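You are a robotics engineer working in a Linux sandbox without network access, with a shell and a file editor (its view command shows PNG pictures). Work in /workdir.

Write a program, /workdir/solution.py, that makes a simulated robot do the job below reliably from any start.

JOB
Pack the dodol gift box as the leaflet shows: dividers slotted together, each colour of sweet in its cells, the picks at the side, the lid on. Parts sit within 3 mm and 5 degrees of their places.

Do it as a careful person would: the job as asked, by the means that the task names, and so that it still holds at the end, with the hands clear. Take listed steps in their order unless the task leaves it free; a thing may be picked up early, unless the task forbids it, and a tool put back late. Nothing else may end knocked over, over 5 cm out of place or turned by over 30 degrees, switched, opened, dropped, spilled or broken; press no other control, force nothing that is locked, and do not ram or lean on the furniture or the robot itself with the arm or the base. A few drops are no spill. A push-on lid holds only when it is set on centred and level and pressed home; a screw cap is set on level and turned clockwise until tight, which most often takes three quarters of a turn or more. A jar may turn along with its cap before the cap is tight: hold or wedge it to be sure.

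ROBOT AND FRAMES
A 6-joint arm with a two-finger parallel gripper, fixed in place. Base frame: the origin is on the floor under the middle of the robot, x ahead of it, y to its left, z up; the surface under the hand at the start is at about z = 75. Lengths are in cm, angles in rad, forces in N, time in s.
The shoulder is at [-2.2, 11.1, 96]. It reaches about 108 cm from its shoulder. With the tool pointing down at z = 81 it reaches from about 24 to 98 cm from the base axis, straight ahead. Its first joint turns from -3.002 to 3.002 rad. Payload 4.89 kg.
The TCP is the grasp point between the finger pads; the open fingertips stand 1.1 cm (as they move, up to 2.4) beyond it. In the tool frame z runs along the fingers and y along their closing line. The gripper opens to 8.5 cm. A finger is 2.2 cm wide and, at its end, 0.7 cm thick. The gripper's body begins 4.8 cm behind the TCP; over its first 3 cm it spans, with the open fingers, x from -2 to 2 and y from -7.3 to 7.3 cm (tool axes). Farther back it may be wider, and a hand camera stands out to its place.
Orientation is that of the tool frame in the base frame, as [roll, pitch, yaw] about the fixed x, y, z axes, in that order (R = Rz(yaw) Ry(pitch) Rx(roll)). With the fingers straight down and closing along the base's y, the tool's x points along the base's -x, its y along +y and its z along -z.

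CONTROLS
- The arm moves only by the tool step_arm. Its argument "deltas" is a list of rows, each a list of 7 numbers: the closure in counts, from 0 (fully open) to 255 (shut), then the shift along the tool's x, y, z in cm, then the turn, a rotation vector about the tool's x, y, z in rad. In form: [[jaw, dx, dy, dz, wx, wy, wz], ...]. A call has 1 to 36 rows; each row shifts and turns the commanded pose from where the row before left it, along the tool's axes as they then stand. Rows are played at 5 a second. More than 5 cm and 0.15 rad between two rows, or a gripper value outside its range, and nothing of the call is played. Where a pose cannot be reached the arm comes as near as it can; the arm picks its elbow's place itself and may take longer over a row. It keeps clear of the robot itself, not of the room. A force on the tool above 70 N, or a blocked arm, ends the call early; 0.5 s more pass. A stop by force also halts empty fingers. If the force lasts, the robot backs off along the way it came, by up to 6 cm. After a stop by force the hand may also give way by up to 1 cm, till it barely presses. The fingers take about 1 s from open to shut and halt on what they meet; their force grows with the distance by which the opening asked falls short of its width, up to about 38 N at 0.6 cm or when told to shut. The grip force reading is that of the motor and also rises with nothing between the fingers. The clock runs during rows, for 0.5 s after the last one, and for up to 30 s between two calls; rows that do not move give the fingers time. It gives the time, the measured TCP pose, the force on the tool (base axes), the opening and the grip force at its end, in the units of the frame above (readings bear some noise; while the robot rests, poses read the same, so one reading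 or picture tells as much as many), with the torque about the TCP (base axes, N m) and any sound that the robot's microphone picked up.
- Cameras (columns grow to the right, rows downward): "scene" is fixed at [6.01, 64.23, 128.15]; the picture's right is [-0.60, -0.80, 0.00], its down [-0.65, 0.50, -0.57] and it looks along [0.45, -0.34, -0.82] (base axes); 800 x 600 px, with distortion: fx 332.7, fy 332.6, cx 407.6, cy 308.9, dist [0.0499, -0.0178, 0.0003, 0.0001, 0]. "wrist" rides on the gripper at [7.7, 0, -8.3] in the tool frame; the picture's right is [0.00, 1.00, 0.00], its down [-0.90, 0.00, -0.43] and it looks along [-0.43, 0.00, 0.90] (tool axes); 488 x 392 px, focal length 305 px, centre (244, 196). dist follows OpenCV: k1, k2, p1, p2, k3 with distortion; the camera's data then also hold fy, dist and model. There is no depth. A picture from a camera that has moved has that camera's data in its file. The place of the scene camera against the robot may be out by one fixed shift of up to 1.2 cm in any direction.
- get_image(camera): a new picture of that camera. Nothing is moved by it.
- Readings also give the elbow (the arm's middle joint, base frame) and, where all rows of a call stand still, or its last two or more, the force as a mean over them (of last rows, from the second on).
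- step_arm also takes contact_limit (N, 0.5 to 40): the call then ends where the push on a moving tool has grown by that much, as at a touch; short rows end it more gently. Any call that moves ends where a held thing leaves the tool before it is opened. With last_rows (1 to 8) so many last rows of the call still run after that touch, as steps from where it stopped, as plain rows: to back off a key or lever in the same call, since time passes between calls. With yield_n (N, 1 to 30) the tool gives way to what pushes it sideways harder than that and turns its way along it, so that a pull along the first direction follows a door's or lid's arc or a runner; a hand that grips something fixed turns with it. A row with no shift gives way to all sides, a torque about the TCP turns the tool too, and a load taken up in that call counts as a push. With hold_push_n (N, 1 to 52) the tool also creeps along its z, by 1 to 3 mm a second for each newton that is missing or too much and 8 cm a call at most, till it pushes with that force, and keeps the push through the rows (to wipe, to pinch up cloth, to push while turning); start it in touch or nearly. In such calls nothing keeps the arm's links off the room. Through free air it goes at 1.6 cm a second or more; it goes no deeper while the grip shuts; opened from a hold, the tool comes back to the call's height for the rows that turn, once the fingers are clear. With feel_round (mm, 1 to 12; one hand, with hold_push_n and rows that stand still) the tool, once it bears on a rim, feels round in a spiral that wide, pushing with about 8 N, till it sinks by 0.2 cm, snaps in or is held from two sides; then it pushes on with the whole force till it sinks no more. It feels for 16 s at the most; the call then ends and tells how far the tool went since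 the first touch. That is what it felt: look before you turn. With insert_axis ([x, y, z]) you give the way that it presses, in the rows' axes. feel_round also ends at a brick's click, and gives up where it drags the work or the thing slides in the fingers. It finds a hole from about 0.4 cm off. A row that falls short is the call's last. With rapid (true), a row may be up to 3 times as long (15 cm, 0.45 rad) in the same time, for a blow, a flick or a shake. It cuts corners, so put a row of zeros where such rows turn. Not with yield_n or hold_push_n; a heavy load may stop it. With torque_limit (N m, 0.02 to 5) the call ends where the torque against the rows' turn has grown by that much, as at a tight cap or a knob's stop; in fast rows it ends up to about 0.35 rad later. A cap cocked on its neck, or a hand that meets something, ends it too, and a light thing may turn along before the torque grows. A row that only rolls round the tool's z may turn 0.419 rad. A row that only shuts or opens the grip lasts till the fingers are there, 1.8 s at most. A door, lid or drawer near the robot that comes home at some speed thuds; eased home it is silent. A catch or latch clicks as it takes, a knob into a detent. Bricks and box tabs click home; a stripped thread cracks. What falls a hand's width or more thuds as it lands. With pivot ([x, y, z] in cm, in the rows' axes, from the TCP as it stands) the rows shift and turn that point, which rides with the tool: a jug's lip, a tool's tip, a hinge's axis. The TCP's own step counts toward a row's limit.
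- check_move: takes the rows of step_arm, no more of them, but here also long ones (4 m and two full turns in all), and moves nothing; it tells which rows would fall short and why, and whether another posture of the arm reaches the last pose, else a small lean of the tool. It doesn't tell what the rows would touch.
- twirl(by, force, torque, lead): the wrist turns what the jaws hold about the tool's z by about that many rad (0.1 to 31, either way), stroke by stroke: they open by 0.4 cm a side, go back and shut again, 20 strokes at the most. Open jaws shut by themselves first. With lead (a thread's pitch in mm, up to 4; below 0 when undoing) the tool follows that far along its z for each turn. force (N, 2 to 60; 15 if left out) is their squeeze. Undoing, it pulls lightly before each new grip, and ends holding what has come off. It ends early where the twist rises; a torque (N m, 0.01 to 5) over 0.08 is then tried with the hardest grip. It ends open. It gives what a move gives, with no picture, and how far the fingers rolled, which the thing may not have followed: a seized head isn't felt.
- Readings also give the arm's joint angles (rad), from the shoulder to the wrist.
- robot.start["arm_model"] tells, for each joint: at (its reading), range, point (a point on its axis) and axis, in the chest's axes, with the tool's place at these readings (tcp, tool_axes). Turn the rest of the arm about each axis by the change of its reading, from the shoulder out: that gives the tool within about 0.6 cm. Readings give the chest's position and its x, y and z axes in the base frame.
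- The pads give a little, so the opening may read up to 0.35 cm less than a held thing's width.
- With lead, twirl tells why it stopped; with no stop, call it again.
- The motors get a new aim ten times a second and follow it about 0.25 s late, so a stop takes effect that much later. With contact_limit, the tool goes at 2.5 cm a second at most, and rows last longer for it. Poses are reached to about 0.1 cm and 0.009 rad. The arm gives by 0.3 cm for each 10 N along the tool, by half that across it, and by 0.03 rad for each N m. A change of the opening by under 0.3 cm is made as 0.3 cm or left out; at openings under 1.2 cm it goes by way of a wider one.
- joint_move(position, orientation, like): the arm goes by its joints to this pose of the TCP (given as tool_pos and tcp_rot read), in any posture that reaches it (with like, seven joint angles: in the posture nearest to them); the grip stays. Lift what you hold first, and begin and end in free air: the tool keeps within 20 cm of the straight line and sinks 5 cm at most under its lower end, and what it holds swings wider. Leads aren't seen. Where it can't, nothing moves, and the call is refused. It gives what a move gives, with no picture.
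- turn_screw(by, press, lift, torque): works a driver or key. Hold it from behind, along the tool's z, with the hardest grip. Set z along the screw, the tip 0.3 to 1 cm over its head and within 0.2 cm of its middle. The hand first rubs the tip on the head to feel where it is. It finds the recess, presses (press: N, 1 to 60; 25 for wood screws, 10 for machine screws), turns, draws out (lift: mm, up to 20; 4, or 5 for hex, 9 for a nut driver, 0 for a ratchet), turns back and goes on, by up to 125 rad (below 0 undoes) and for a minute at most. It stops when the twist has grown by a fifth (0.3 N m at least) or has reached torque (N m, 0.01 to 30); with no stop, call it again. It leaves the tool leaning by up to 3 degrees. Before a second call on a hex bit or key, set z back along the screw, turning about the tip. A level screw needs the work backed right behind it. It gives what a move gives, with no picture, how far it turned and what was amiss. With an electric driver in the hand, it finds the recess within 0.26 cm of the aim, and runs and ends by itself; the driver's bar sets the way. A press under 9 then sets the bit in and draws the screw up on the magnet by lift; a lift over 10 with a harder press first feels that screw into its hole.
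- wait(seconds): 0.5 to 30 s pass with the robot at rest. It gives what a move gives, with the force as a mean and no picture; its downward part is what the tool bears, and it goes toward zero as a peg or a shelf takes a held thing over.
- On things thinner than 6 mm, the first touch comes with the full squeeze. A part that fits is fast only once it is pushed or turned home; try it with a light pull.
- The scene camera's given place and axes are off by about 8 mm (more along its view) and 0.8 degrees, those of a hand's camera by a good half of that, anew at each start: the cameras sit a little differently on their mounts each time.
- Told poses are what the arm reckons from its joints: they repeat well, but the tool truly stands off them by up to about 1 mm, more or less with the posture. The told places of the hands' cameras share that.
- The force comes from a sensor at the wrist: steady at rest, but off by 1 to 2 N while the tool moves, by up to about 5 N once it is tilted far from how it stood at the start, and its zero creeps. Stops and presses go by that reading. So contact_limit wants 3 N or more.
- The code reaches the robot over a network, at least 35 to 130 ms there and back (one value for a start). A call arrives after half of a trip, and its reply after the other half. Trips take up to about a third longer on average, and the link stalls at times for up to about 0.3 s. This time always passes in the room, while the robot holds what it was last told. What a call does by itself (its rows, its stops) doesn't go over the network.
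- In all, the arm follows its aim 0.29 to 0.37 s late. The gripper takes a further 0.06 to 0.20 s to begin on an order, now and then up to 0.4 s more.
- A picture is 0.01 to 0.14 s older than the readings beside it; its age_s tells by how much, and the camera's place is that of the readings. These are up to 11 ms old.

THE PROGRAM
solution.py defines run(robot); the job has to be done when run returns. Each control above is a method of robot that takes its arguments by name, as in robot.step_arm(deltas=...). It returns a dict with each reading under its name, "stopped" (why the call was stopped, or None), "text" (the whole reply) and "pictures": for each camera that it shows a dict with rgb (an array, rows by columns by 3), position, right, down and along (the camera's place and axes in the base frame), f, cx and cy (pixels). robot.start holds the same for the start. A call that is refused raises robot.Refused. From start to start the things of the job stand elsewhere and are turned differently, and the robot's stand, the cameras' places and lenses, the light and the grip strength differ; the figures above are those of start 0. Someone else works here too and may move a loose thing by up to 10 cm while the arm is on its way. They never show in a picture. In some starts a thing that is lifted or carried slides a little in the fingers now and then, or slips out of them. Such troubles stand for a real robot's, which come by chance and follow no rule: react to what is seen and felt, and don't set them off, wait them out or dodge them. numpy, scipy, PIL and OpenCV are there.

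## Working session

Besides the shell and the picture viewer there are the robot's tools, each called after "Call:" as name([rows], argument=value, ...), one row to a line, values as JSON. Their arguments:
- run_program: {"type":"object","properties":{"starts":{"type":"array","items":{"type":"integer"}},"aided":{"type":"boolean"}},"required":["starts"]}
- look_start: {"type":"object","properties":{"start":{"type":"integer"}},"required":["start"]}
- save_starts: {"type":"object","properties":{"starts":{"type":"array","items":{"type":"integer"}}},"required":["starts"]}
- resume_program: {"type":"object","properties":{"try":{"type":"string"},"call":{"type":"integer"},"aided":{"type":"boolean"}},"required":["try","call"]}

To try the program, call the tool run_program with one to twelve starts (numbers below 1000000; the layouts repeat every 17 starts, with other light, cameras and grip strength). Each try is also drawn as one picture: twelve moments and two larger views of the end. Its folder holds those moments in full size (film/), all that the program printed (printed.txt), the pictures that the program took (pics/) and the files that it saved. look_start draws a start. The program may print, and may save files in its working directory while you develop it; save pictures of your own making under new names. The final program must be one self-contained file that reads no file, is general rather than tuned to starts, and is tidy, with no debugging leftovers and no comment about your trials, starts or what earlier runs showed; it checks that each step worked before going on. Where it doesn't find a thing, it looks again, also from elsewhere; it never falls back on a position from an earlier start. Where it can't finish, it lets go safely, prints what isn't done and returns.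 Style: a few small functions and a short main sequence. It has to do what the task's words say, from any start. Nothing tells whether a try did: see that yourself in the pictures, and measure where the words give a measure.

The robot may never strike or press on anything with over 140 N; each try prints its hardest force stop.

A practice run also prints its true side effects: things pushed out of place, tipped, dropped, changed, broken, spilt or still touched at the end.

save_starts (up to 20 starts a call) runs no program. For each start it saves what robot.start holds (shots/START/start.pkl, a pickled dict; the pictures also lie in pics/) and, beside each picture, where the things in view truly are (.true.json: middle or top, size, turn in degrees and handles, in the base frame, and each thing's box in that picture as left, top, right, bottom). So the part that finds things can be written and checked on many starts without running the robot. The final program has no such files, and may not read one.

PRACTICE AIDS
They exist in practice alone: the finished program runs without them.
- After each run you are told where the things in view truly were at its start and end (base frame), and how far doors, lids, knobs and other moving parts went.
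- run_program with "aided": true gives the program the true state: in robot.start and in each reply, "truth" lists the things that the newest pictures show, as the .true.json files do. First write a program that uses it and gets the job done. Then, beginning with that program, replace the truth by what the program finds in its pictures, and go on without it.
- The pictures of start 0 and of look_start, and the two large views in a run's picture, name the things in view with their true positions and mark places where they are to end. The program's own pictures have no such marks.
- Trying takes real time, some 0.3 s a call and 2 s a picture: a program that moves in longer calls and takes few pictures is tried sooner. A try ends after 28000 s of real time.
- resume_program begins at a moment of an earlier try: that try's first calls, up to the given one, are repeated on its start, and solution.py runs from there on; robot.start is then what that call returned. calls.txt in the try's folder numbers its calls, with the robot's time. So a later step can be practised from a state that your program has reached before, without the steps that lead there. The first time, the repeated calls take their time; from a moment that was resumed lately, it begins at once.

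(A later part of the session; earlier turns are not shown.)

```bash
cd /workdir && cat src/b_vision.py src/c_things.py
```

```text
# ---------------------------------------------------------------- pictures

HUES = {'red': 0.0, 'brown': 1.0, 'gold': 1.3, 'green': 2.15, 'purple': -0.9}


def shade(rgb, colour):
    """How strongly each pixel shows a hue, whatever the light; for 'white', how bright it is."""
    log = np.log(rgb + 8)
    if colour not in HUES:
        return log.mean(-1)
    chroma = (log[..., 0] - log[..., 1] + 1j * (log[..., 1] - log[..., 2])) * np.exp(-1j * HUES[colour])
    lit = np.clip(rgb[..., 1] / 50 - 0.5, 0, 1) if colour == 'gold' else 1     # deep shadows look golden too
    return np.maximum(chroma.real - abs(chroma.imag), 0) * lit


class Solid:
    """A convex piece of a model, with points along its edges."""

    def __init__(self, corners, colour=None, step=0.4):
        hull = ConvexHull(corners)
        self.colour, self.corners, self.planes, rows = colour, hull.points, hull.equations, []
        for i, j in ((i, j) for i, near in enumerate(hull.neighbors) for j in near if i < j):
            one, other = self.planes[i, :3], self.planes[j, :3]
            if one @ other < 0.999:
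                a, b = hull.points[np.intersect1d(hull.simplices[i], hull.simplices[j])]
                n = max(round(norm(b - a) / step), min(4, int(norm(b - a) / 0.07) * (step < 0.25)), 1)
                rows += [(a + (b - a) * (k + 0.5) / n, (b - a) / norm(b - a), one, other) for k in range(n)]
        self.points, self.tangents, self.one, self.other = np.array(rows).transpose(1, 0, 2)

    def outline(self, eye):
        """Which edge points lie on the outline as seen from the eye, leaving out edges seen end on."""
        sight = eye - self.points
        aslant = abs((sight * self.tangents).sum(1)) < 0.97 * norm(sight, axis=1)
        return aslant & ((sight * self.one).sum(1) * (sight * self.other).sum(1) < 0)

    def depth(self, eye, rays):
        """Where each ray enters the solid, in lengths of the ray; infinite where it misses."""
        slope = rays @ self.planes[:, :3].T + 1e-12
        t = -(self.planes @ [*eye, 1]) / slope
        enter, leave = np.where(slope < 0, t, 0), np.where(slope > 0, t, np.inf).min(1)
        open_top = (self.planes[enter.argmax(1), 2] > 0.99) & (self.colour == 'cup')
        return np.where((enter.max(1) < leave) & ~open_top, enter.max(1), np.inf)


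class Ring(Solid):
    """A ring of a paper cup: its thin bright rim, or the crease round its foot."""

    def __init__(self, radius, height, colour):
        self.colour = colour
        self.one = self.other = ring(1, 0, 48)
        self.points = self.corners = ring(radius, height, 48)
        self.tangents = np.cross(UP, self.one)

    def outline(self, eye):
        return np.full(len(self.points), self.colour == 'rim' or eye[2] < 0)

    def depth(self, eye, rays):
        return np.full(len(rays), np.inf)


def block(x, y, z, colour=None, step=0.4):
    return Solid(list(product(x, y, z)), colour, step)


def ring(radius, height, count):
    a = np.arange(count) * 2 * np.pi / count
    return np.c_[radius * np.cos(a), radius * np.sin(a), np.full(count, height)]


def fingertip(gap):
    """How far the fingertips stand beyond the TCP."""
    return np.interp(gap, [1.6, 2.6, 3.85, 4.85, 6.25, 8.5], [2.42, 2.39, 2.27, 2.15, 1.85, 1.1])


def finger_parts(gap):
    """The corners of each finger's pad, back and link, in the hand's frame."""
    y, z = gap / 2, -fingertip(gap)
    parts = ((1.2, ((y - 0.05, z - 0.05), (y + 0.75, z - 0.05), (y + 0.75, 5), (y - 0.05, 5))),
             (0.85, ((y, z + 0.5), (y + 1.5, z + 0.5), (y + 1.7, z + 4), (y, z + 4))),
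             (0.85, ((y, z + 3.9), (y + 3.1, z + 4.1), (6.6 + y / 4, 6), (1, 6))))
    return [np.array([(sx * x, sy * a, b) for sx in (1, -1) for a, b in side]) for sy in (1, -1) for x, side in parts]


def told_pose(picture):
    u, _, vt = np.linalg.svd(np.c_[picture['right'], picture['down'], picture['along']])
    m = pose(*picture['position'])
    m[:3, :3] = u @ vt
    return m


class Camera:
    """The wrist camera: where the hand is from it as told, its colour balance and how it truly sits on its mount."""

    def __init__(self, to_hand):
        self.to_hand, self.gain, self.mount = to_hand, np.ones(3), np.eye(4)


class View:
    """One picture with the poses of the camera and of the hand."""

    def __init__(self, picture, gap, camera):
        self.raw, self.camera = picture['rgb'].astype(np.float32), camera
        self.f, self.centre = picture['f'], np.array([picture['cx'], picture['cy']])
        self.told = told_pose(picture)
        self.hand = self.told @ camera.to_hand
        self.free = np.pad(np.full(np.array(self.raw.shape[:2]) - 4, np.inf, np.float32), 2)     # how deep each pixel sees
        self.hide(moved(self.hand, corners) for corners in finger_parts(gap))

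    def hide(self, bodies):
        self.free = self.free.copy()
        for corners in bodies:
            cv2.fillConvexPoly(self.free, cv2.convexHull(np.int32(self.pixels(corners))), 0)

    def behind(self, solids, at):
        """This view with what lies behind some solids hidden."""
        view, uv = copy(self), np.indices(self.free.shape)[::-1].reshape(2, -1).T
        eye, rays = moved(inv(at), self.eye()[:3, 3]), self.rays(uv) @ at[:3, :3]
        for solid in solids:
            view.free = np.minimum(view.free, np.float32(solid.depth(eye, rays)).reshape(self.free.shape))
        return view

    def without(self, things):
        """This view without the pixels of some things, given as kinds and poses."""
        view = copy(self)
        view.hide(moved(at, solid.corners) for kind, at in things for solid in kind.model)
        return view

    def eye(self, mount=None):
        return self.told @ (self.camera.mount if mount is None else mount)

    def pixels(self, points, mount=None):
        p = moved(inv(self.eye(mount)), points)
        return self.centre + self.f * p[..., :2] / np.maximum(p[..., 2:], 0.1)

    def rays(self, uv):
        return np.c_[(uv - self.centre) / self.f, np.ones(len(uv))] @ self.eye()[:3, :3].T

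    def clear(self, uv, depth=0):
        """Which pixels lie in the picture and are not hidden up to a depth."""
        grid = np.float32(uv).reshape(-1, uv.shape[-2], 2)
        return cv2.remap(self.free, grid, None, cv2.INTER_NEAREST).reshape(uv.shape[:-1]) > depth

    def colours(self, uv):
        return self.camera.gain * cv2.remap(self.raw, uv.astype(np.float32), None, cv2.INTER_LINEAR,
                                            borderMode=cv2.BORDER_REPLICATE)


def white_balance(views):
    """Gains that make the brightest things (mats, paper, the box's floor) grey."""
    rgb = np.vstack([view.raw.reshape(-1, 3)[::7] for view in views])
    white = np.median(rgb[rgb.min(1) > np.percentile(rgb.min(1), 90)], 0)
    return 190 / white


# ---------------------------------------------------------------- measuring by outlines

def outline(model, at, view):
    """The visible outline of a model: its points, their pixels, outward normals and colours."""
    eye, found = moved(inv(at), view.eye()[:3, 3]), []
    for solid in model:
        on = solid.outline(eye)
        if not on.any():
            continue
        points = solid.points[on]
        uv, ahead, outward = (view.pixels(moved(at, points + 0.01 * d))
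                              for d in (0, solid.tangents[on], (solid.one + solid.other)[on]))
        normal = (ahead - uv)[:, ::-1] * (1, -1)
        normal *= (np.sign(((outward - uv) * normal).sum(1)) / (norm(normal, axis=1) + 1e-9))[:, None]
        deep = np.maximum(moved(inv(view.eye()) @ at, points)[:, 2] - 0.5, 0)
        keep = view.clear(uv + 2 * normal, deep) & view.clear(uv - 2 * normal, deep)
        rays = view.rays(np.vstack([uv + 0.2 * normal, uv + 2.5 * normal])) @ at[:3, :3]
        far = norm(points - eye, axis=1) / norm(rays, axis=1).reshape(2, -1)
        for other in model:
            if other is not solid:
                depth = other.depth(eye, rays).reshape(2, -1)
                keep &= (np.isinf(depth) if other.colour == solid.colour else depth > far - 0.3).all(0)
        found.append((points[keep], uv[keep], normal[keep], np.full(keep.sum(), solid.colour, object)))
    return [np.concatenate(column) for column in zip(*found)]


def clearness(rgb, colour):
    """How much each place of some colour profiles looks like the edge of a part (1 is plain to see)."""
    if colour in ('cup', 'crease'):
        return norm(np.log((rgb[:, 1:-7] + 8) / (rgb[:, 7:-1] + 8)), axis=2) / (0.6 if colour == 'cup' else 0.3)
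    f = shade(rgb, colour)
    if colour == 'rim':
        return (f[:, 4:-4] - np.maximum(f[:, :-8], f[:, 8:])) / 0.15
    return (f[:, 1:-7] - f[:, 7:-1]) / (0.3 if colour in HUES else 0.15)


def find_edges(view, uv, normal, colour, reach):
    """How far along each normal the picture shows the edge (px), and how clearly (0 to 1)."""
    s = np.arange(-reach - 2, reach + 2.1, 0.5)
    line, side = uv[:, None] + s[:, None] * normal[:, None], normal[:, None, ::-1] * (1, -1)
    rgb = np.mean([view.colours(line + k * side) for k in (-1.2, 0, 1.2)], 0)
    clear = np.zeros((len(uv), len(s) - 8))
    for name in set(colour):
        clear[colour == name] = clearness(rgb[colour == name], name)
    best, rows = (clear * (1 - 0.4 * (s[4:-4] / reach) ** 2)).argmax(1), np.arange(len(uv))
    near = rgb[rows[:, None], best[:, None] + np.arange(9)]
    slope = np.maximum(np.einsum('nkc,nc->nk', np.diff(near, axis=1), near[:, 8] - near[:, 0]), 0) ** 2
    fine = slope @ np.arange(-1.75, 2, 0.5) / (slope.sum(1) + 1e-6)
    return s[best + 4] + fine * (colour != 'rim'), np.clip(clear[rows, best], 0, 1)


def share(confirmed, normals):
    """How much of an outline, given by its normals in each view, is confirmed; short edges count nearly as much as long ones."""
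    sector = np.concatenate([np.int32(np.round(np.arctan2(*n.T) * 4 / np.pi)) % 8 + 8 * k for k, n in enumerate(normals)])
    weight = 1 / (np.bincount(sector)[sector] + 5)
    return confirmed @ weight / max(weight.sum(), 1.5 * len(normals))


def fit(model, at, views, freedom, reaches=(8, 4, 2, 2), mount_freedom=(0,) * 6):
    """Move a model until its outline lies on the edges in the views.

    freedom: how far the pose may be off along and about the thing's axes (0 holds it).
    Returns the pose and the share of the outline that the pictures confirm.
    """
    spread, camera = np.r_[freedom, mount_freedom], views[0].camera
    free, x, first, mount = np.flatnonzero(spread), np.zeros(12), at, camera.mount
    for reach in reaches:
        seen = []
        for view in views:
            points, uv, normal, colour = outline(model, at, view)
            if len(uv):
                offset, weight = find_edges(view, uv, normal, colour, reach)
                seen.append((view, points, uv + offset[:, None] * normal, normal, weight))
        if not seen:
            return at, 0.0

        def misfit(x):
            thing, sitting = first @ pose(*x[:6]), mount @ pose(*x[6:])
            return np.concatenate([((view.pixels(moved(thing, points), sitting) - uv) * normal).sum(1)
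                                   for view, points, uv, normal, _ in seen])

        weight, error = np.concatenate([s[4] for s in seen]), misfit(x)
        slopes = np.array([misfit(x + 1e-4 * np.eye(12)[k]) - error for k in free]).T / 1e-4
        step = np.zeros(len(free))
        for scale in np.geomspace(reach, 0.2 * reach, 6):
            trust = weight ** 2 / (1 + ((error + slopes @ step) / scale) ** 2) ** 2
            step = -np.linalg.solve(slopes.T * trust @ slopes + np.diag(spread[free] ** -2.0),
                                    slopes.T * trust @ error + x[free] / spread[free] ** 2)
        x[free] += step
        at, camera.mount = first @ pose(*x[:6]), mount @ pose(*x[6:])
    return at, share(weight * np.exp(-(error + slopes @ step) ** 2 / 2), [s[3] for s in seen])


def refit(model, at, views, freedom):
    """Fit a thing that has most likely stayed where it was, but may have moved."""
    return max((fit(model, at, views, freedom, reaches) for reaches in ((6, 3, 2, 2), (32, 24, 12, 6, 3, 2))),
               key=lambda f: f[1])


# ---------------------------------------------------------------- spotting by templates

NEAR = 10       # the radius of a close search


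def top_view(views, points, colours):
    """How some colours show at level points, as the views agree on it, and which points are seen."""
    pixels = [view.pixels(points) for view in views]
    seen = np.array([view.clear(uv) for view, uv in zip(views, pixels)])
    rgb = np.array([view.colours(uv) for view, uv in zip(views, pixels)])
    known = seen.sum(0) > len(views) // 2
    maps = [(shade(rgb, colour) * seen).sum(0) / np.maximum(seen.sum(0), 1) for colour in colours]
    return [np.float32(np.where(known, m, np.median(m[known]) if known.any() else 0)) for m in maps], known


def spot(views, kind, middle, count, anyhow=False):
    """The likeliest rough poses of a kind of thing round a place, best first: far round as it usually lies, or near by anyhow."""
    radius, lifts, marks, least = (NEAR, np.arange(-1.5, 4, 0.75), kind.marks[:1], 0.3) if anyhow else (36, [0], kind.marks, 0.6)
    span, k = (np.arange(-round(4 * r), round(4 * r) + 1) / 4 for r in (radius + kind.reach, kind.reach))
    x, y = np.meshgrid(middle[0] + span, middle[1] + span)
    best, best_yaw, best_z = np.zeros((3, *x.shape))
    for z in kind.level + np.array(lifts):
        maps, known = top_view(views, np.dstack([x, y, np.full_like(x, z + kind.plane)]), [m[0] for m in marks])
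        for yaw in np.arange(0, np.pi, 0.8 / kind.reach if kind.reach > 4 else np.pi):
            along, across = np.cos(yaw) * k + np.sin(yaw) * k[:, None], np.cos(yaw) * k[:, None] - np.sin(yaw) * k
            score = 100.0 * (known & (np.hypot(x - middle[0], y - middle[1]) < radius))
            for picture, (_, (a, b), *bands, contrast) in zip(maps, marks):
                d = np.maximum(abs(along) - a, abs(across) - b)
                on, off = ((d > low) & (d < high) for low, high in bands)
                score = np.minimum(score, cv2.filter2D(picture, -1, (on / on.sum() - off / off.sum()) / contrast))
            best_yaw[score > best], best_z[score > best], best = yaw, z, np.maximum(best, score)
    found = []
    while len(found) < count and best.max() > least:
        i = np.unravel_index(best.argmax(), best.shape)
        found.append(pose(x[i], y[i], best_z[i], rz=best_yaw[i]))
        along, across, _ = moved(inv(found[-1]), np.dstack([x, y, 0 * x])).transpose(2, 0, 1)
        best[(abs(along) < kind.reach) & (abs(across) < 2.5)] = 0
    return found

# ---------------------------------------------------------------- the things

@dataclass(eq=False)
class Kind:
    """A kind of thing: its shape, and how it is spotted and measured."""
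    name: str
    model: list
    half: tuple         # its half length and half width
    reach: float        # the radius of its template
    level: float        # the usual height of its foot
    plane: float        # the height of its marks over its foot
    marks: list         # (colour, half sizes, band of distances that shows it, band that doesn't, contrast)
    freedom: tuple      # how far a rough pose may be off
    guesses: list       # how it may stand to a rough pose
    tumbles: list = ()  # how it may lie after a fall
    sure: float = 0.55  # the share of its outline that has to be confirmed
    body: list = None   # its whole shape, where the model is only a part

    @property
    def distant(self):
        """The height of the hand from which such a thing is looked at."""
        return 10.5 + 0.8 * self.reach

    def distance(self, at, point):
        """How far a point lies beside such a thing."""
        return norm(np.maximum(abs(moved(inv(at), point)[:2]) - self.half, 0))

    def points(self, at):
        """Points along the edges of such a thing."""
        return moved(at, np.vstack([solid.points for solid in self.body or self.model]))


def frame(x, y, width, z):
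    """Four red bars round a rectangle of half sizes x and y."""
    return [bar for s in (1, -1) for bar in (block((s * x, s * (x - width)), (-y, y), z, 'red'),
                                             block((-x, x), (s * y, s * (y - width)), z, 'red'))]


def leaning(height, *rings):
    """Turns that lean a thing all round; a ring gives the angle and the number of directions."""
    return [about(height, rx=rx, ry=ry) for angle, count in rings for rx, ry, _ in ring(angle, 0, count)]


def sweet_kind(colour):
    pyramid = np.vstack([ring(1.42, 0.86, 3), ring(-0.81, 0.86, 3), ring(0.86, 1.9, 3), ring(0, 2.86, 1)])
    cup = np.vstack([ring(1.65, 0, 24), ring(1.885, 1.63, 24)])
    model = [Solid(pyramid, colour, 0.2), Ring(1.9, 1.63, 'rim'), Ring(1.62, 0, 'crease'), Solid(cup, 'cup', 0.3)]
    guesses = [m @ pose(rz=k * np.pi / 6) for m in leaning(1.5, (0, 1), (0.4, 6)) for k in range(4)]
    tumbles = [m @ pose(rz=k * np.pi / 3) for m in leaning(1.2, (0.9, 7), (1.45, 9)) for k in range(2)]
    return Kind(colour + ' sweet', model, (1.9, 1.9), 3, TABLE + 0.6, 1.5, [(colour, (0, 0), (-1, 0.9), (1.9, 2.6), 0.35)],
                (0.4, 0.4, 0.4, 0.15, 0.15, 0.3), guesses, tumbles + leaning(1.2, (2, 8), (2.5, 8), (np.pi, 1)), 0.46)


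def divider_kind(slots, bar):
    teeth = [block(x, (-0.15, 0.15), slots, 'gold', 0.2) for x in ((-8.35, -3.06), (-2.64, 2.64), (3.06, 8.35))]
    tumbles = [about(1.2, ry=pitch) @ about(1.1, rx=k * np.pi / 4) for pitch in (-0.2, 0, 0.2) for k in range(8)]
    return Kind('divider', [block((-8.35, 8.35), (-0.15, 0.15), bar, 'gold', 0.2), *teeth], (8.35, 0.15), 9.5, TABLE + 0.8, 1.6,
                [('gold', (8.2, 0.15), (-1, 0), (1.4, 2.0), 0.3)], (0.8, 0.5, 0.4, 0.1, 0.03, 0.05),
                [pose(x) for x in (-1.5, 0, 1.5)], tumbles, 0.58)


BOX = Kind('box', [*frame(9.95, 8.7, 0.25, (0, 4)), block((7.2, 7.45), (-8.45, 8.45), (0.4, 2.4), 'red'),
                   block((-9.7, 9.7), (-8.45, 8.45), (0, 0.4), 'floor')], (9.95, 8.7), 13, TABLE, 4,
           [('red', (9.95, 8.7), (-0.4, 0.05), (-7, -4.5), 0.4)], (1, 1, 0, 0, 0, 0.1), [pose(rz=k * np.pi / 2) for k in range(4)])
BOX.body = BOX.model + frame(9.95, 8.7, 0.25, (2, 3))
LID = Kind('lid', [*frame(10.34, 9.09, 1.45, (1.79, 1.95)), *frame(10.34, 9.09, 0.25, (0, 1.95)),
                   block((-10.34, 10.34), (-0.6, 0.6), (1.95, 2.03), 'gold')], (10.34, 9.09), 13, TABLE + 0.8, 2,
           [('red', (10.35, 9.1), (-1.3, -0.2), (-4, -2.5), 0.5), ('gold', (9.5, 0.3), (-1, 0), (2, 3), 0.4)],
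           (0.6, 0.6, 0.5, 0.05, 0.05, 0.05), [np.eye(4)], [pose(rz=np.pi / 2), *leaning(2, (0.15, 6))])
PACKET = Kind('packet of picks', [block((-6.5, 6.5), (-0.8, 0.8), (1.59, 1.6), 'white', 0.2)], (6.5, 0.8), 8, TABLE + 0.4, 1.6,
              [('white', (6.5, 0.8), (-0.35, -0.05), (0.2, 0.7), 0.15), ('white', (3.8, 0.3), (0.2, 0.45), (-1, 0), 0.1)],
              (0.5, 0.5, 0.5, 0.03, 0.06, 0.05), [pose(x, y) for x in (-2, 0, 2) for y in (-1.1, 0, 1.1)],
              [about(1.6, rx=rx, ry=ry) for rx in (-0.5, 0, 0.5) for ry in (-0.25, 0, 0.25)], 0.72,
              [block((-6.5, 6.5), (-0.8, 0.8), (0, 1.6))])
SLOTS_UP, SLOTS_DOWN = divider_kind((1, 2), (0, 1)), divider_kind((0, 1), (1, 2))
TOP_EDGE = replace(SLOTS_UP, model=[block((-8.35, 8.35), (-0.15, 0.15), (1.99, 2), 'gold', 0.2)],     # the rest is in shadow
                   freedom=(0.3, 0.3, 0.4, 0, 0.03, 0.03), guesses=[np.eye(4)], sure=0.75)
SWEETS = {colour: sweet_kind(colour) for colour in ('brown', 'green', 'purple')}


def measure(kind, rough, views, reach=8):
    """The best fit from a rough pose, and the share of the outline that confirms it."""
    tries = [fit(kind.model, rough @ guess, views, kind.freedom, (reach, reach / 2, 3)) for guess in kind.guesses]
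    return fit(kind.model, max(tries, key=lambda t: t[1])[0], views, kind.freedom, (3, 2, 2))


def measure_anyhow(kind, rough, views):
    """The same for a thing that may lie in any way; in doubt it is taken to stand."""
    tries = [fit(kind.model, rough @ guess, views, kind.freedom, (14, 8, 4)) for guess in (*kind.guesses, *kind.tumbles)]
    starts = [at for at, _ in sorted(tries, key=lambda t: -t[1])[:4]]
    if kind.name == 'divider':
        starts.append(starts[0] @ about(1, rx=np.pi))
    tries = [fit(kind.model, at, views, kind.freedom, (6, 3, 2, 2)) for at in starts]
    return max(tries, key=lambda t: t[1] + 0.06 * (abs(t[0][2, 2]) > 0.9))


def flattened(at):
    """A divider that seems to lie nearly flat lies quite flat."""
    roll = wrap(np.arctan2(at[2, 1], at[2, 2]) - np.pi / 2, np.pi)
    return at @ about(1, rx=-roll) if abs(roll) < 0.2 else at


def by_label(at, views):
    """The packet's pose with its printed face as the top, whichever face lies up."""
    def print_on(face):
        line = moved(face, np.linspace((-3.5, 0, 1.6), (3.5, 0, 1.6), 70))
        facing = [view for view in views if moved(inv(face), view.eye()[:3, 3])[2] > 5]
        bright = [shade(view.colours(view.pixels(line)[None]), 'white')[0] for view in facing]
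        unseen = 0.06 + 0.01 * face[2, 2]
        return max((np.median(abs(b[3:] - b[:-3])) for b in bright), default=unseen)

    return at if print_on(at) > 0.1 else max((at @ about(0.8, rx=k * np.pi / 2) for k in (1, 2, 3)), key=print_on)
```

```bash
cd /workdir && cat dev/wrap.py dev/x16.py dev/verdict.py; ls runs | tail -15
```

```text
# ================================================================ dev logging
import pickle as _pk, time as _tm, traceback as _tb, sys as _sys
_LOG=open('log.txt','w'); _VIEWS=[]; _EV=[]; _N=[0]; _R=[None]
_print=print
def _p(*a):
    _print(f'[{_N[0]}]',*a,file=_LOG,flush=True)
def print(*a):
    _p('PRINT',*a)
    if not a[0].startswith('Trying'): _print(*a)
def _f(m):
    t=twist(m); return '('+' '.join(f'{v:.2f}' for v in t[:3])+' | '+' '.join(f'{v:.1f}' for v in np.degrees(t[3:]))+')'
def _w(m): return f'{m[0,3]:.1f},{m[1,3]:.1f},{m[2,3]-75:.1f} y{np.degrees(yaw_of(m)):.0f} t{np.degrees(tilt_of(m)):.0f}'
class _Proxy:
    def __init__(s,r): s.r=r; s.start=r.start; s.Refused=r.Refused; s.truth=None; s.t=0; _R[0]=s
    def __getattr__(s,n):
        f=getattr(s.r,n)
        def g(**k):
            _N[0]+=1
            try: rep=f(**k)
            except s.Refused as e: _p('  REFUSED',n,str(e)[:150]); raise
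            s.last=rep; s.t=rep.get('time',s.t)
            if n=='step_arm': s.arm=rep
            if rep.get('truth'): s.truth=rep['truth']
            if rep.get('stopped'): _p('  STOP',rep['stopped'][:60],'t',rep.get('time'),rep.get('tool_pos'),'F',rep.get('force'),'T',rep.get('wrist_torque'),'gap',rep.get('finger_gap'))
            for l in rep.get('text','').split('\n'):
                if 'sound' in l or 'hear' in l: _p('  SOUND',l)
            return rep
        return g
_KINDS={'box':BOX,'lid':LID,'packet':PACKET,'up':SLOTS_UP,'down':SLOTS_DOWN,'top':TOP_EDGE,**SWEETS}
_TN={'box':'red gift','lid':'window','packet':'bamboo','up':'slotted','down':'slotted','brown':'brown','green':'green','purple':'purple'}
def _name(model): return next((n for n,k in _KINDS.items() if k.model is model),'?')
def _tr(kind,at):
    n=_name(kind.model); T=[q for q in _R[0].truth or [] if q['name'].startswith(_TN[n])]
    if not T: return ''
    c=moved(at,np.array([0,0,{'box':2,'lid':2.15,'packet':.8,'up':1,'down':1}.get(n,1.5)])); q=min(T,key=lambda q:norm(c-q['centre']))
    return '<err '+' '.join(f'{v:.2f}' for v in c-q['centre'])+f" y{q['yaw']:.0f} t{q['tilt']}>"
def _true_error(step):
    n=_name(step.kind.model); T=_R[0].truth or []; B=[q for q in T if q['name'].startswith('red gift')]; T=[q for q in T if q['name'].startswith(_TN[n])]
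    if not(B and T): return ''
    box=pose(*B[0]['centre'][:2],75,rz=np.radians(B[0]['yaw'])); seat=inv(box@step.place); q=min(T,key=lambda q:norm(moved(seat,np.array(q['centre']))[:2])+abs(wrap(np.radians(q['yaw'])-yaw_of(box@step.place),2*np.pi/step.hold.turns)))
    x,y,z=moved(seat,np.array(q['centre'])); return f"<true {x:.2f} {y:.2f} z{q['centre'][2]} turn {np.degrees(wrap(np.radians(q['yaw'])-yaw_of(box@step.place),2*np.pi/step.hold.turns)):.0f} t{q['tilt']}>"
_look=Arm.look
def _look2(s):
    v=_look(s); v.n=_N[0]; v.truth=s.robot.last.get('truth')
    _VIEWS.append(dict(n=v.n,hand=v.hand,gap=s.gap,told=v.told,truth=v.truth,by=_sys._getframe(1).f_code.co_name,mount=s.camera.mount,gain=s.camera.gain)); return v
Arm.look=_look2
def _ev(by,model,views,at,r,log=True):
    if log: _p('  fit',by,_name(model),[v.n for v in views],f'{r[1]:.2f}','moved',_f(inv(at)@r[0]))
    _EV.append(dict(n=_N[0],by=by,name=_name(model),views=[v.n for v in views],init=at,at=r[0],sure=r[1]))
_fit=fit
def fit(model,at,views,*a,**k):
    r=_fit(model,at,views,*a,**k); by=_sys._getframe(1).f_code.co_name
    if by in('pick','audit') or by=='calibrate' and r[1]>.7: _ev(by,model,views,at,r)
    return r
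_refit=refit
def refit(model,at,views,*a,**k):
    r=_refit(model,at,views,*a,**k); by=_sys._getframe(1).f_code.co_name
    _ev(by,model,views,at,r,by!='look_round' or r[1]<.5 or apart(at,r[0])>.7); return r
def _trace(o,n,show=lambda a,r:'',before=None):
    f=getattr(o,n) if o else globals()[n]
    def g(*a,**k):
        if before: _p(n,before(a))
        try: r=f(*a,**k)
        except Mishap as m:
            if not getattr(m,'told',0): _p('MISHAP in',n,m); m.told=1
            raise
        s=show(a,r)
        if s: _p(n,s)
        return r
    if o: setattr(o,n,g)
    else: globals()[n]=g
def _examined(a,r):
    for e in r[0]: _ev('examine',e.kind.model,r[1],a[1].at,(e.at,e.sure),False)
    return f'{_name(a[2].model)} lead {_w(a[1].at)} {a[1].sure:.2f} {[v.n for v in r[1]]}: '+'; '.join(f'{_w(e.at)} {e.sure:.2f} {_tr(e.kind,e.at)}' for e in r[0])
_F=lambda arm:f'z {arm.hand[2,3]-75:.2f} F {arm.robot.arm["force"]}'
_trace(Arm,'feel',lambda a,r:f'short {r:.2f} {_F(a[0])}' if r>.25 else '')
_trace(Arm,'grip',lambda a,r:f'{a[1]:.2f} gap {a[0].gap} {a[0].robot.arm["grasp_force"]}N' if _sys._getframe(2).f_code.co_name in('pick','slide') else '')
_trace(Arm,'settle',lambda a,r:f'off {a[2](a[0].hand):.2f}' if a[2](a[0].hand)>1 else '')
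_trace(Bench,'survey',lambda a,r:'; '.join(f'{_name(e.kind.model)} {e.at[0,3]:.0f},{e.at[1,3]:.0f} {e.sure:.2f}' for e in a[0].loose)+' mount '+_f(a[0].arm.camera.mount))
_trace(Bench,'examine',_examined)
_trace(Bench,'find_box',lambda a,r:_w(a[0].box)+_tr(BOX,a[0].box))
_trace(Bench,'error',lambda a,r:f'{_name(a[1].kind.model)} #{STEPS.index(a[1])} {r:.2f} sure {_SURE[0]:.2f} '+_f(inv(a[0].box@a[1].place)@min(a[1].alike(a[2]),key=lambda m:abs(wrap(yaw_of(m)-yaw_of(a[0].box@a[1].place)))))+_true_error(a[1]) if r<4 else '')
_measure=measure
def measure(kind,rough,views,*a):
    r=_measure(kind,rough,views,*a)
    if _sys._getframe(1).f_code.co_name=='shows': _ev('shows',kind.model,views,rough,r,False); _SURE[0]=r[1]; r[1]<kind.sure and _p('  LOW',f'{r[1]:.2f}',_f(inv(rough)@r[0]))
    return r
_SURE=[0]
_trace(None,'rock_down',lambda a,r:_F(a[0].arm))
_PN={id(p):n for n,p in dict(FACES=FACES,EDGES=EDGES,SIDES=SIDES,CUP=CUP,usual=None).items()}
_trace(None,'choose_grip',lambda a,r:f'{_PN[id(r.pinch)]} hand {_w(a[2]@r.hand)} open {r.opening:.2f} held {_f(r.held)} room {clearance(a[2]@r.hand,r.opening,r.width,a[0].obstacles()):.2f}')
_trace(None,'pick',lambda a,r:f'held {_f(a[0].held)}')
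for _n in('stand_aside','lay_on_corner','slide','place','recover'): _trace(None,_n,before=lambda a:'')
_trace(None,'lay',lambda a,r:f'at {_w(a[0].loose[-1].at)}')
_trace(None,'work_on',before=lambda a:f'======= #{STEPS.index(a[1])} {_name(a[1].kind.model)} t {_R[0].t}')
_run=run
def run(robot):
    t=_tm.time()
    try: _run(_Proxy(robot))
    except BaseException:
        _p(_tb.format_exc()); _print('CRASH',_tb.format_exc()[-200:])
    finally:
        _p('real',round(_tm.time()-t),'cpu',round(_tm.process_time())); _pk.dump(dict(views=_VIEWS,ev=_EV),open('log.pkl','wb'))
_survey=Bench.survey
def _survey2(s,kinds):
    first=s.box is None
    if first: s.arm.go(raised(s.arm.hand,max(90-s.arm.hand[2,3],0)))
    _survey(s,kinds)
    if first:
        loose=list(s.loose); s.margin=.9; s.check(STEPS[:4]); STEPS[4:] and s.check(STEPS[4:14]); s.loose=[e for e in loose if not any(k.name==e.kind.name and apart(m,e.at)<2 for k,m in s.contents())]; _p('PACKED',[STEPS.index(x) for x in s.packed])
Bench.survey=_survey2
"""verdict.py 'RUN_*'  (aided runs)   |   verdict.py - < pasted reply"""
import sys,re,glob,pickle,os,numpy as np
CELLS={'brown':((-1,1),(0,0),(1,-1)),'green':((0,1),(1,0),(-1,-1)),'purple':((1,1),(-1,0),(0,-1))}; P=5.715
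SEATS=[('slotted',-1.25,s*P/2,76.4,0,180,0) for s in(1,-1)]+[('slotted',-1.25+s*P/2,0,76.4,90,180,180) for s in(1,-1)]+[(c,-1.25+i*P,j*P,76.9,0,120,0) for c,L in CELLS.items() for i,j in L]+[('bamboo',8.575,0,76.2,90,180,0),('window',0,0,79.5,0,180,0)]
def judge(T):
    B=[t for t in T if t['name'].startswith('red gift')]
    if not B: return 'no truth'
    b=B[0]; a=np.radians(b['yaw']); R=np.array([[np.cos(a),np.sin(a)],[-np.sin(a),np.cos(a)]]); bad=[]; wd=wy=0
    for k,(n,x,y,z,yaw,per,tilt) in enumerate(SEATS):
        C=[(np.hypot(*(R@np.subtract(t['centre'][:2],b['centre'][:2])-(x,y))),t['centre'][2]-z,(t['yaw']-b['yaw']-yaw+per/2)%per-per/2,t.get('tilt',tilt)) for t in T if t['name'].startswith(n)]
        c=min(C,key=lambda c:c[0]+abs(c[2])/30) if C else None
        if c is None or c[0]>3: bad.append(f'#{k}?'); continue
        wd=max(wd,c[0]); wy=max(wy,abs(c[2]))
        if c[0]>.29 or abs(c[1])>.25 or abs(c[2])>4.5 or abs(c[3]-tilt)>4: bad.append(f'#{k}(d{c[0]:.2f} z{c[1]:.1f} y{c[2]:.0f} t{c[3]})')
    return f'worst {wd:.2f} cm {wy:.0f} deg '+(' '.join(bad) or 'OK')
if __name__=='__main__':
    for d in sorted(glob.glob('/workdir/runs/'+sys.argv[1])):
        if not os.path.exists(d+'/log.pkl'): print(os.path.basename(d),'no log'); continue
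        L=pickle.load(open(d+'/log.pkl','rb')); T=[]
        for v in L['views'][::-1][:3]:
            for t in v['truth'] or []:
                if not any(q['name']==t['name'] and np.linalg.norm(np.subtract(q['centre'],t['centre']))<.8 and abs(q['yaw']-t['yaw'])<20 for q in T): T.append(t)
        print(os.path.basename(d),judge(T),'|',open(d+'/printed.txt').read().strip().split('\n')[-1][:60])
027_start15
028_start13
029_start13
030_start13
031_start9
032_start9
033_start100
033_start101
033_start102
033_start103
033_start104
033_start105
033_start106
033_start107
033_start108
```

```bash
cd /workdir && sed -n '/======= #12/,$p' runs/033_start100/log.txt | head -40; grep -n "purple" runs/033_start100/log.txt | head -20; sed -n 465,490p runs/033_start100/calls.txt | cut -c1-260
```

```text
4:[20] survey lid 66,-11 0.95; up 47,49 0.94; up 51,49 0.92; up 59,49 0.90; up 55,49 0.89; up 67,-9 0.70; packet 37,3 0.98; packet 59,11 0.68; packet 66,-19 0.66; brown 52,1 0.72; brown 71,57 0.72; brown 64,57 0.67; brown 68,-12 0.38; green 40,-4 0.75; green 68,48 0.68; green 76,44 0.66; green 104,29 0.44; purple 73,22 0.81; purple 65,37 0.80; purple 28,-7 0.71; purple 104,14 0.50 mount (0.36 0.23 -0.10 | -0.3 -0.5 0.6)
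189:[472] work_on ======= #10 purple t 886.6
190:[485] examine purple lead 27.8,-7.6,0.1 y55 t1 0.81 [475, 480, 485]: 27.8,-7.7,0.1 y55 t1 0.81 <err 0.13 0.07 0.06 y-64 t0>
191:[497] MISHAP in choose_grip the purple sweet can not be reached
192:[497] PRINT Trying again: the purple sweet can not be reached.
194:[499] work_on ======= #10 purple t 914.1
195:[512] examine purple lead 27.8,-7.7,0.1 y55 t1 0.00 [504, 509, 512]: 27.9,-7.6,0.0 y55 t1 0.79 <err 0.14 0.05 0.02 y-64 t0>
196:[524] MISHAP in choose_grip the purple sweet can not be reached
197:[524] PRINT Trying again: the purple sweet can not be reached.
199:[526] work_on ======= #10 purple t 937.9
200:[539] examine purple lead 27.9,-7.6,0.0 y55 t1 0.00 [529, 534, 539]: 27.9,-7.7,-0.0 y55 t0 0.80 <err 0.15 0.05 -0.00 y-64 t0>
201:[551] MISHAP in choose_grip the purple sweet can not be reached
202:[551] PRINT Trying again: the purple sweet can not be reached.
204:[553] work_on ======= #10 purple t 961.6
205:[566] examine purple lead 27.9,-7.7,-0.0 y55 t0 0.00 [558, 563, 566]: 27.8,-7.6,0.1 y55 t0 0.78 <err 0.14 0.07 0.06 y-64 t0>
206:[578] MISHAP in choose_grip the purple sweet can not be reached
207:[578] PRINT Trying again: the purple sweet can not be reached.
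209:[580] work_on ======= #10 purple t 983.9
210:[593] examine purple lead 27.8,-7.6,0.1 y55 t0 0.00 [583, 588, 593]: 27.9,-7.6,-0.0 y56 t0 0.80 <err 0.16 0.06 -0.00 y-64 t0>
211:[605] MISHAP in choose_grip the purple sweet can not be reached
465 880.4 s step_arm
466 880.5 s get_image
467 880.6 s check_move
468 883.5 s step_arm
469 883.6 s get_image
470 883.7 s check_move
471 886.6 s step_arm
472 886.7 s get_image
473 888.5 s check_move
474 892.4 s step_arm
475 892.5 s get_image
476 892.6 s check_move
477 892.7 s check_move
478 892.8 s check_move
479 895.9 s step_arm
480 896.0 s get_image
481 896.1 s check_move
482 896.2 s check_move
483 896.3 s check_move
484 899.4 s step_arm
485 899.5 s get_image
486 902.4 s check_move
487 902.5 s check_move
488 902.6 s check_move
489 902.7 s check_move
490 902.8 s check_move
```

```bash
cd /workdir && cat layouts.txt | head -60; ls dev
```

```text
== 0 [40.59, 42.01, 99.45] [3.14, 0.0, -3.14] [  6.01  64.23 128.15] [ 0.453  -0.3442 -0.8224] 332.7 [ 0.0499 -0.0178  0.0003  0.0001  0.    ] (600, 800, 3) 305.1 (392, 488, 3) [-0.0, 0.0, 96.01]
    red gift box           [61.3, 11.0, 77.0] [19.9, 17.4, 4.0] -87.0 0 
    slotted card divider   [46.5, 43.7, 76.8] [16.7, 0.3, 2.0] -90.0 0 
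    slotted card divider   [50.5, 43.7, 76.8] [16.7, 0.3, 2.0] -90.0 0 
    slotted card divider   [54.5, 43.7, 76.8] [16.7, 0.3, 2.0] -90.0 180 
    slotted card divider   [58.5, 43.7, 76.8] [16.7, 0.3, 2.0] -90.0 180 
    brown soursop sweet    [73.6, 52.1, 77.3] [3.8, 3.8, 3.0] -19.0 0 
    brown soursop sweet    [64.0, 52.2, 77.3] [3.8, 3.8, 3.0] 51.0 0 
    brown soursop sweet    [51.7, -9.7, 77.3] [3.8, 3.8, 3.0] -90.0 0 
    green pandan sweet     [72.0, 39.4, 77.3] [3.8, 3.8, 3.0] 148.0 0 
    green pandan sweet     [66.1, 45.5, 77.3] [3.8, 3.8, 3.0] -10.0 0 
    green pandan sweet     [39.5, -18.3, 76.5] [3.8, 3.8, 3.0] 147.0 0 
    purple yam sweet       [70.2, 26.3, 76.5] [3.8, 3.8, 3.0] -41.0 0 
    purple yam sweet       [64.0, 35.2, 77.3] [3.8, 3.8, 3.0] 145.0 0 
    purple yam sweet       [46.5, -28.3, 77.3] [3.8, 3.8, 3.0] 148.0 0 
    bamboo pick packet     [37.3, -1.8, 75.8] [13.0, 1.6, 1.6] -132.0 0 
    window lid             [66.7, -15.0, 77.9] [20.7, 18.2, 4.3] -90.0 0 
== 1 [26.03, 57.22, 106.14] [-3.142, 0.0, -3.142] [ 40.48  64.   144.05] [ 0.2174 -0.4458 -0.8683] 370.1 [ 0.0499 -0.0178  0.0003  0.0001  0.    ] (600, 800, 3) 305.1 (392, 488, 3) [-0.01, 0.01, 96.02]
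    red gift box           [60.8, 13.2, 77.0] [19.9, 17.4, 4.0] -173.0 0 
    slotted card divider   [47.5, 44.2, 76.8] [16.7, 0.3, 2.0] -91.0 0 
    slotted card divider   [51.5, 44.1, 76.8] [16.7, 0.3, 2.0] -91.0 0 
    slotted card divider   [55.5, 44.0, 76.8] [16.7, 0.3, 2.0] -91.0 180 
    slotted card divider   [59.5, 43.9, 76.8] [16.7, 0.3, 2.0] -91.0 180 
    brown soursop sweet    [74.3, 54.4, 77.3] [3.8, 3.8, 3.0] 58.0 0 
    brown soursop sweet    [67.0, 58.6, 76.9] [3.8, 3.8, 3.0] -64.0 17 
    brown soursop sweet    [53.1, -5.5, 77.3] [3.8, 3.8, 3.0] -112.0 0 
    green pandan sweet     [71.5, 41.7, 77.3] [3.8, 3.8, 3.0] -29.0 0 
    green pandan sweet     [64.3, 48.2, 77.3] [3.8, 3.8, 3.0] 123.0 0 
    green pandan sweet     [43.7, -17.1, 77.3] [3.8, 3.8, 3.0] -172.0 0 
    purple yam sweet       [73.5, 33.3, 77.3] [3.8, 3.8, 3.0] -130.0 0 
    purple yam sweet       [64.7, 35.3, 77.3] [3.8, 3.8, 3.0] 144.0 0 
    purple yam sweet       [46.8, -28.8, 77.1] [3.8, 3.8, 3.0] -113.0 28 
    bamboo pick packet     [42.9, -4.9, 76.2] [13.0, 1.6, 1.6] 97.0 9 
    window lid             [64.4, -17.7, 77.9] [20.7, 18.2, 4.3] -101.0 0 
== 2 [52.39, 19.92, 108.42] [3.142, 0.0, 3.141] [  6.6   49.06 128.74] [ 0.7135 -0.418  -0.5623] 416.4 [ 0.0499 -0.0178  0.0003  0.0001  0.    ] (600, 800, 3) 305.1 (392, 488, 3) [-0.01, 0.0, 95.99]
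    red gift box           [68.0, 15.9, 77.0] [19.9, 17.4, 4.0] 4.0 0 
    slotted card divider   [61.5, 43.7, 76.8] [16.7, 0.3, 2.0] -90.0 0 
    slotted card divider   [65.5, 43.7, 76.8] [16.7, 0.3, 2.0] -90.0 0 
    slotted card divider   [69.5, 43.7, 76.8] [16.7, 0.3, 2.0] -90.0 180 
    slotted card divider   [73.5, 43.7, 76.8] [16.7, 0.3, 2.0] -90.0 180 
    brown soursop sweet    [86.0, 52.2, 77.3] [3.8, 3.8, 3.0] -90.0 0 
    brown soursop sweet    [79.0, 52.2, 77.3] [3.8, 3.8, 3.0] 51.0 0 
    brown soursop sweet    [66.0, -7.7, 77.3] [3.8, 3.8, 3.0] -168.0 0 
    green pandan sweet     [87.8, 41.5, 77.3] [3.8, 3.8, 3.0] -2.0 0 
    green pandan sweet     [79.0, 43.7, 77.3] [3.8, 3.8, 3.0] 98.0 0 
    green pandan sweet     [54.0, -12.2, 76.5] [3.8, 3.8, 3.0] -41.0 0 
    purple yam sweet       [86.0, 35.2, 77.3] [3.8, 3.8, 3.0] 4.0 0 
    purple yam sweet       [77.0, 29.0, 76.9] [3.8, 3.8, 3.0] 113.0 19 
    purple yam sweet       [67.0, -25.8, 77.3] [3.8, 3.8, 3.0] 93.0 0 
    bamboo pick packet     [45.4, -10.4, 75.8] [13.0, 1.6, 1.6] 67.0 0 
    window lid             [80.0, -16.2, 77.9] [20.7, 18.2, 4.3] -90.0 0 
== 3 [52.03, 33.18, 109.24] [3.142, 0.002, -3.142] [  6.12  63.41 128.87] [ 0.4974 -0.7075 -0.5021] 344.0 [ 0.0499 -0.0178  0.0003  0.0001  0.    ] (600, 800, 3) 305.1 (392, 488, 3) [0.0, -0.0, 96.0]
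    red gift box           [75.8, 5.9, 77.0] [19.9, 17.4, 4.0] 180.0 0 
    slotted card divider   [56.5, 38.7, 76.8] [16.7, 0.3, 2.0] -90.0 0 
    slotted card divider   [60.5, 38.7, 76.8] [16.7, 0.3, 2.0] -90.0 0 
    slotted card divider   [64.5, 38.7, 76.8] [16.7, 0.3, 2.0] -90.0 180 
    slotted card divider   [68.5, 38.7, 76.8] [16.7, 0.3, 2.0] -90.0 180 
    brown soursop sweet    [82.5, 51.4, 77.3] [3.8, 3.8, 3.0] -91.0 0 
    brown soursop sweet    [74.0, 47.2, 77.3] [3.8, 3.8, 3.0] 51.0 0 
    brown soursop sweet    [60.8, -12.3, 77.3] [3.8, 3.8, 3.0] -169.0 0 
base.py
boxfit.py
cal.pkl
cal0.npy
cal1.py
db.py
ed.py
fake.py
fit0.py
geo.py
lg.py
lib.py
m1.py
m2.py
mont.py
o1.txt
o2.txt
o3.txt
only4.py
rect.py
rounds.py
sh.sh
st.py
stop4.py
sum.py
t.py
t1.py
t10.py
t11.py
t12.py
t13.py
t14.py
t15.py
t16.py
t17.py
t18.py
t19.py
t2.py
t20.py
t21.py
t22.py
t23.py
t24.py
t25.py
t26.py
t27.py
t28.py
t29.py
t3.py
t30.py
t31.py
t32.py
t33.py
t4.py
t5.py
t6.py
t7.py
t8.py
t9.py
verdict.py
wrap.py
x1.py
x10.py
x11.py
x12.py
x13.py
x14.py
x15.py
x16.py
x17.py
x18.py
x19.py
x2.py
x20.py
x3.py
x4.py
x5.py
x6.py
x7.py
x8.py
x9.py
```

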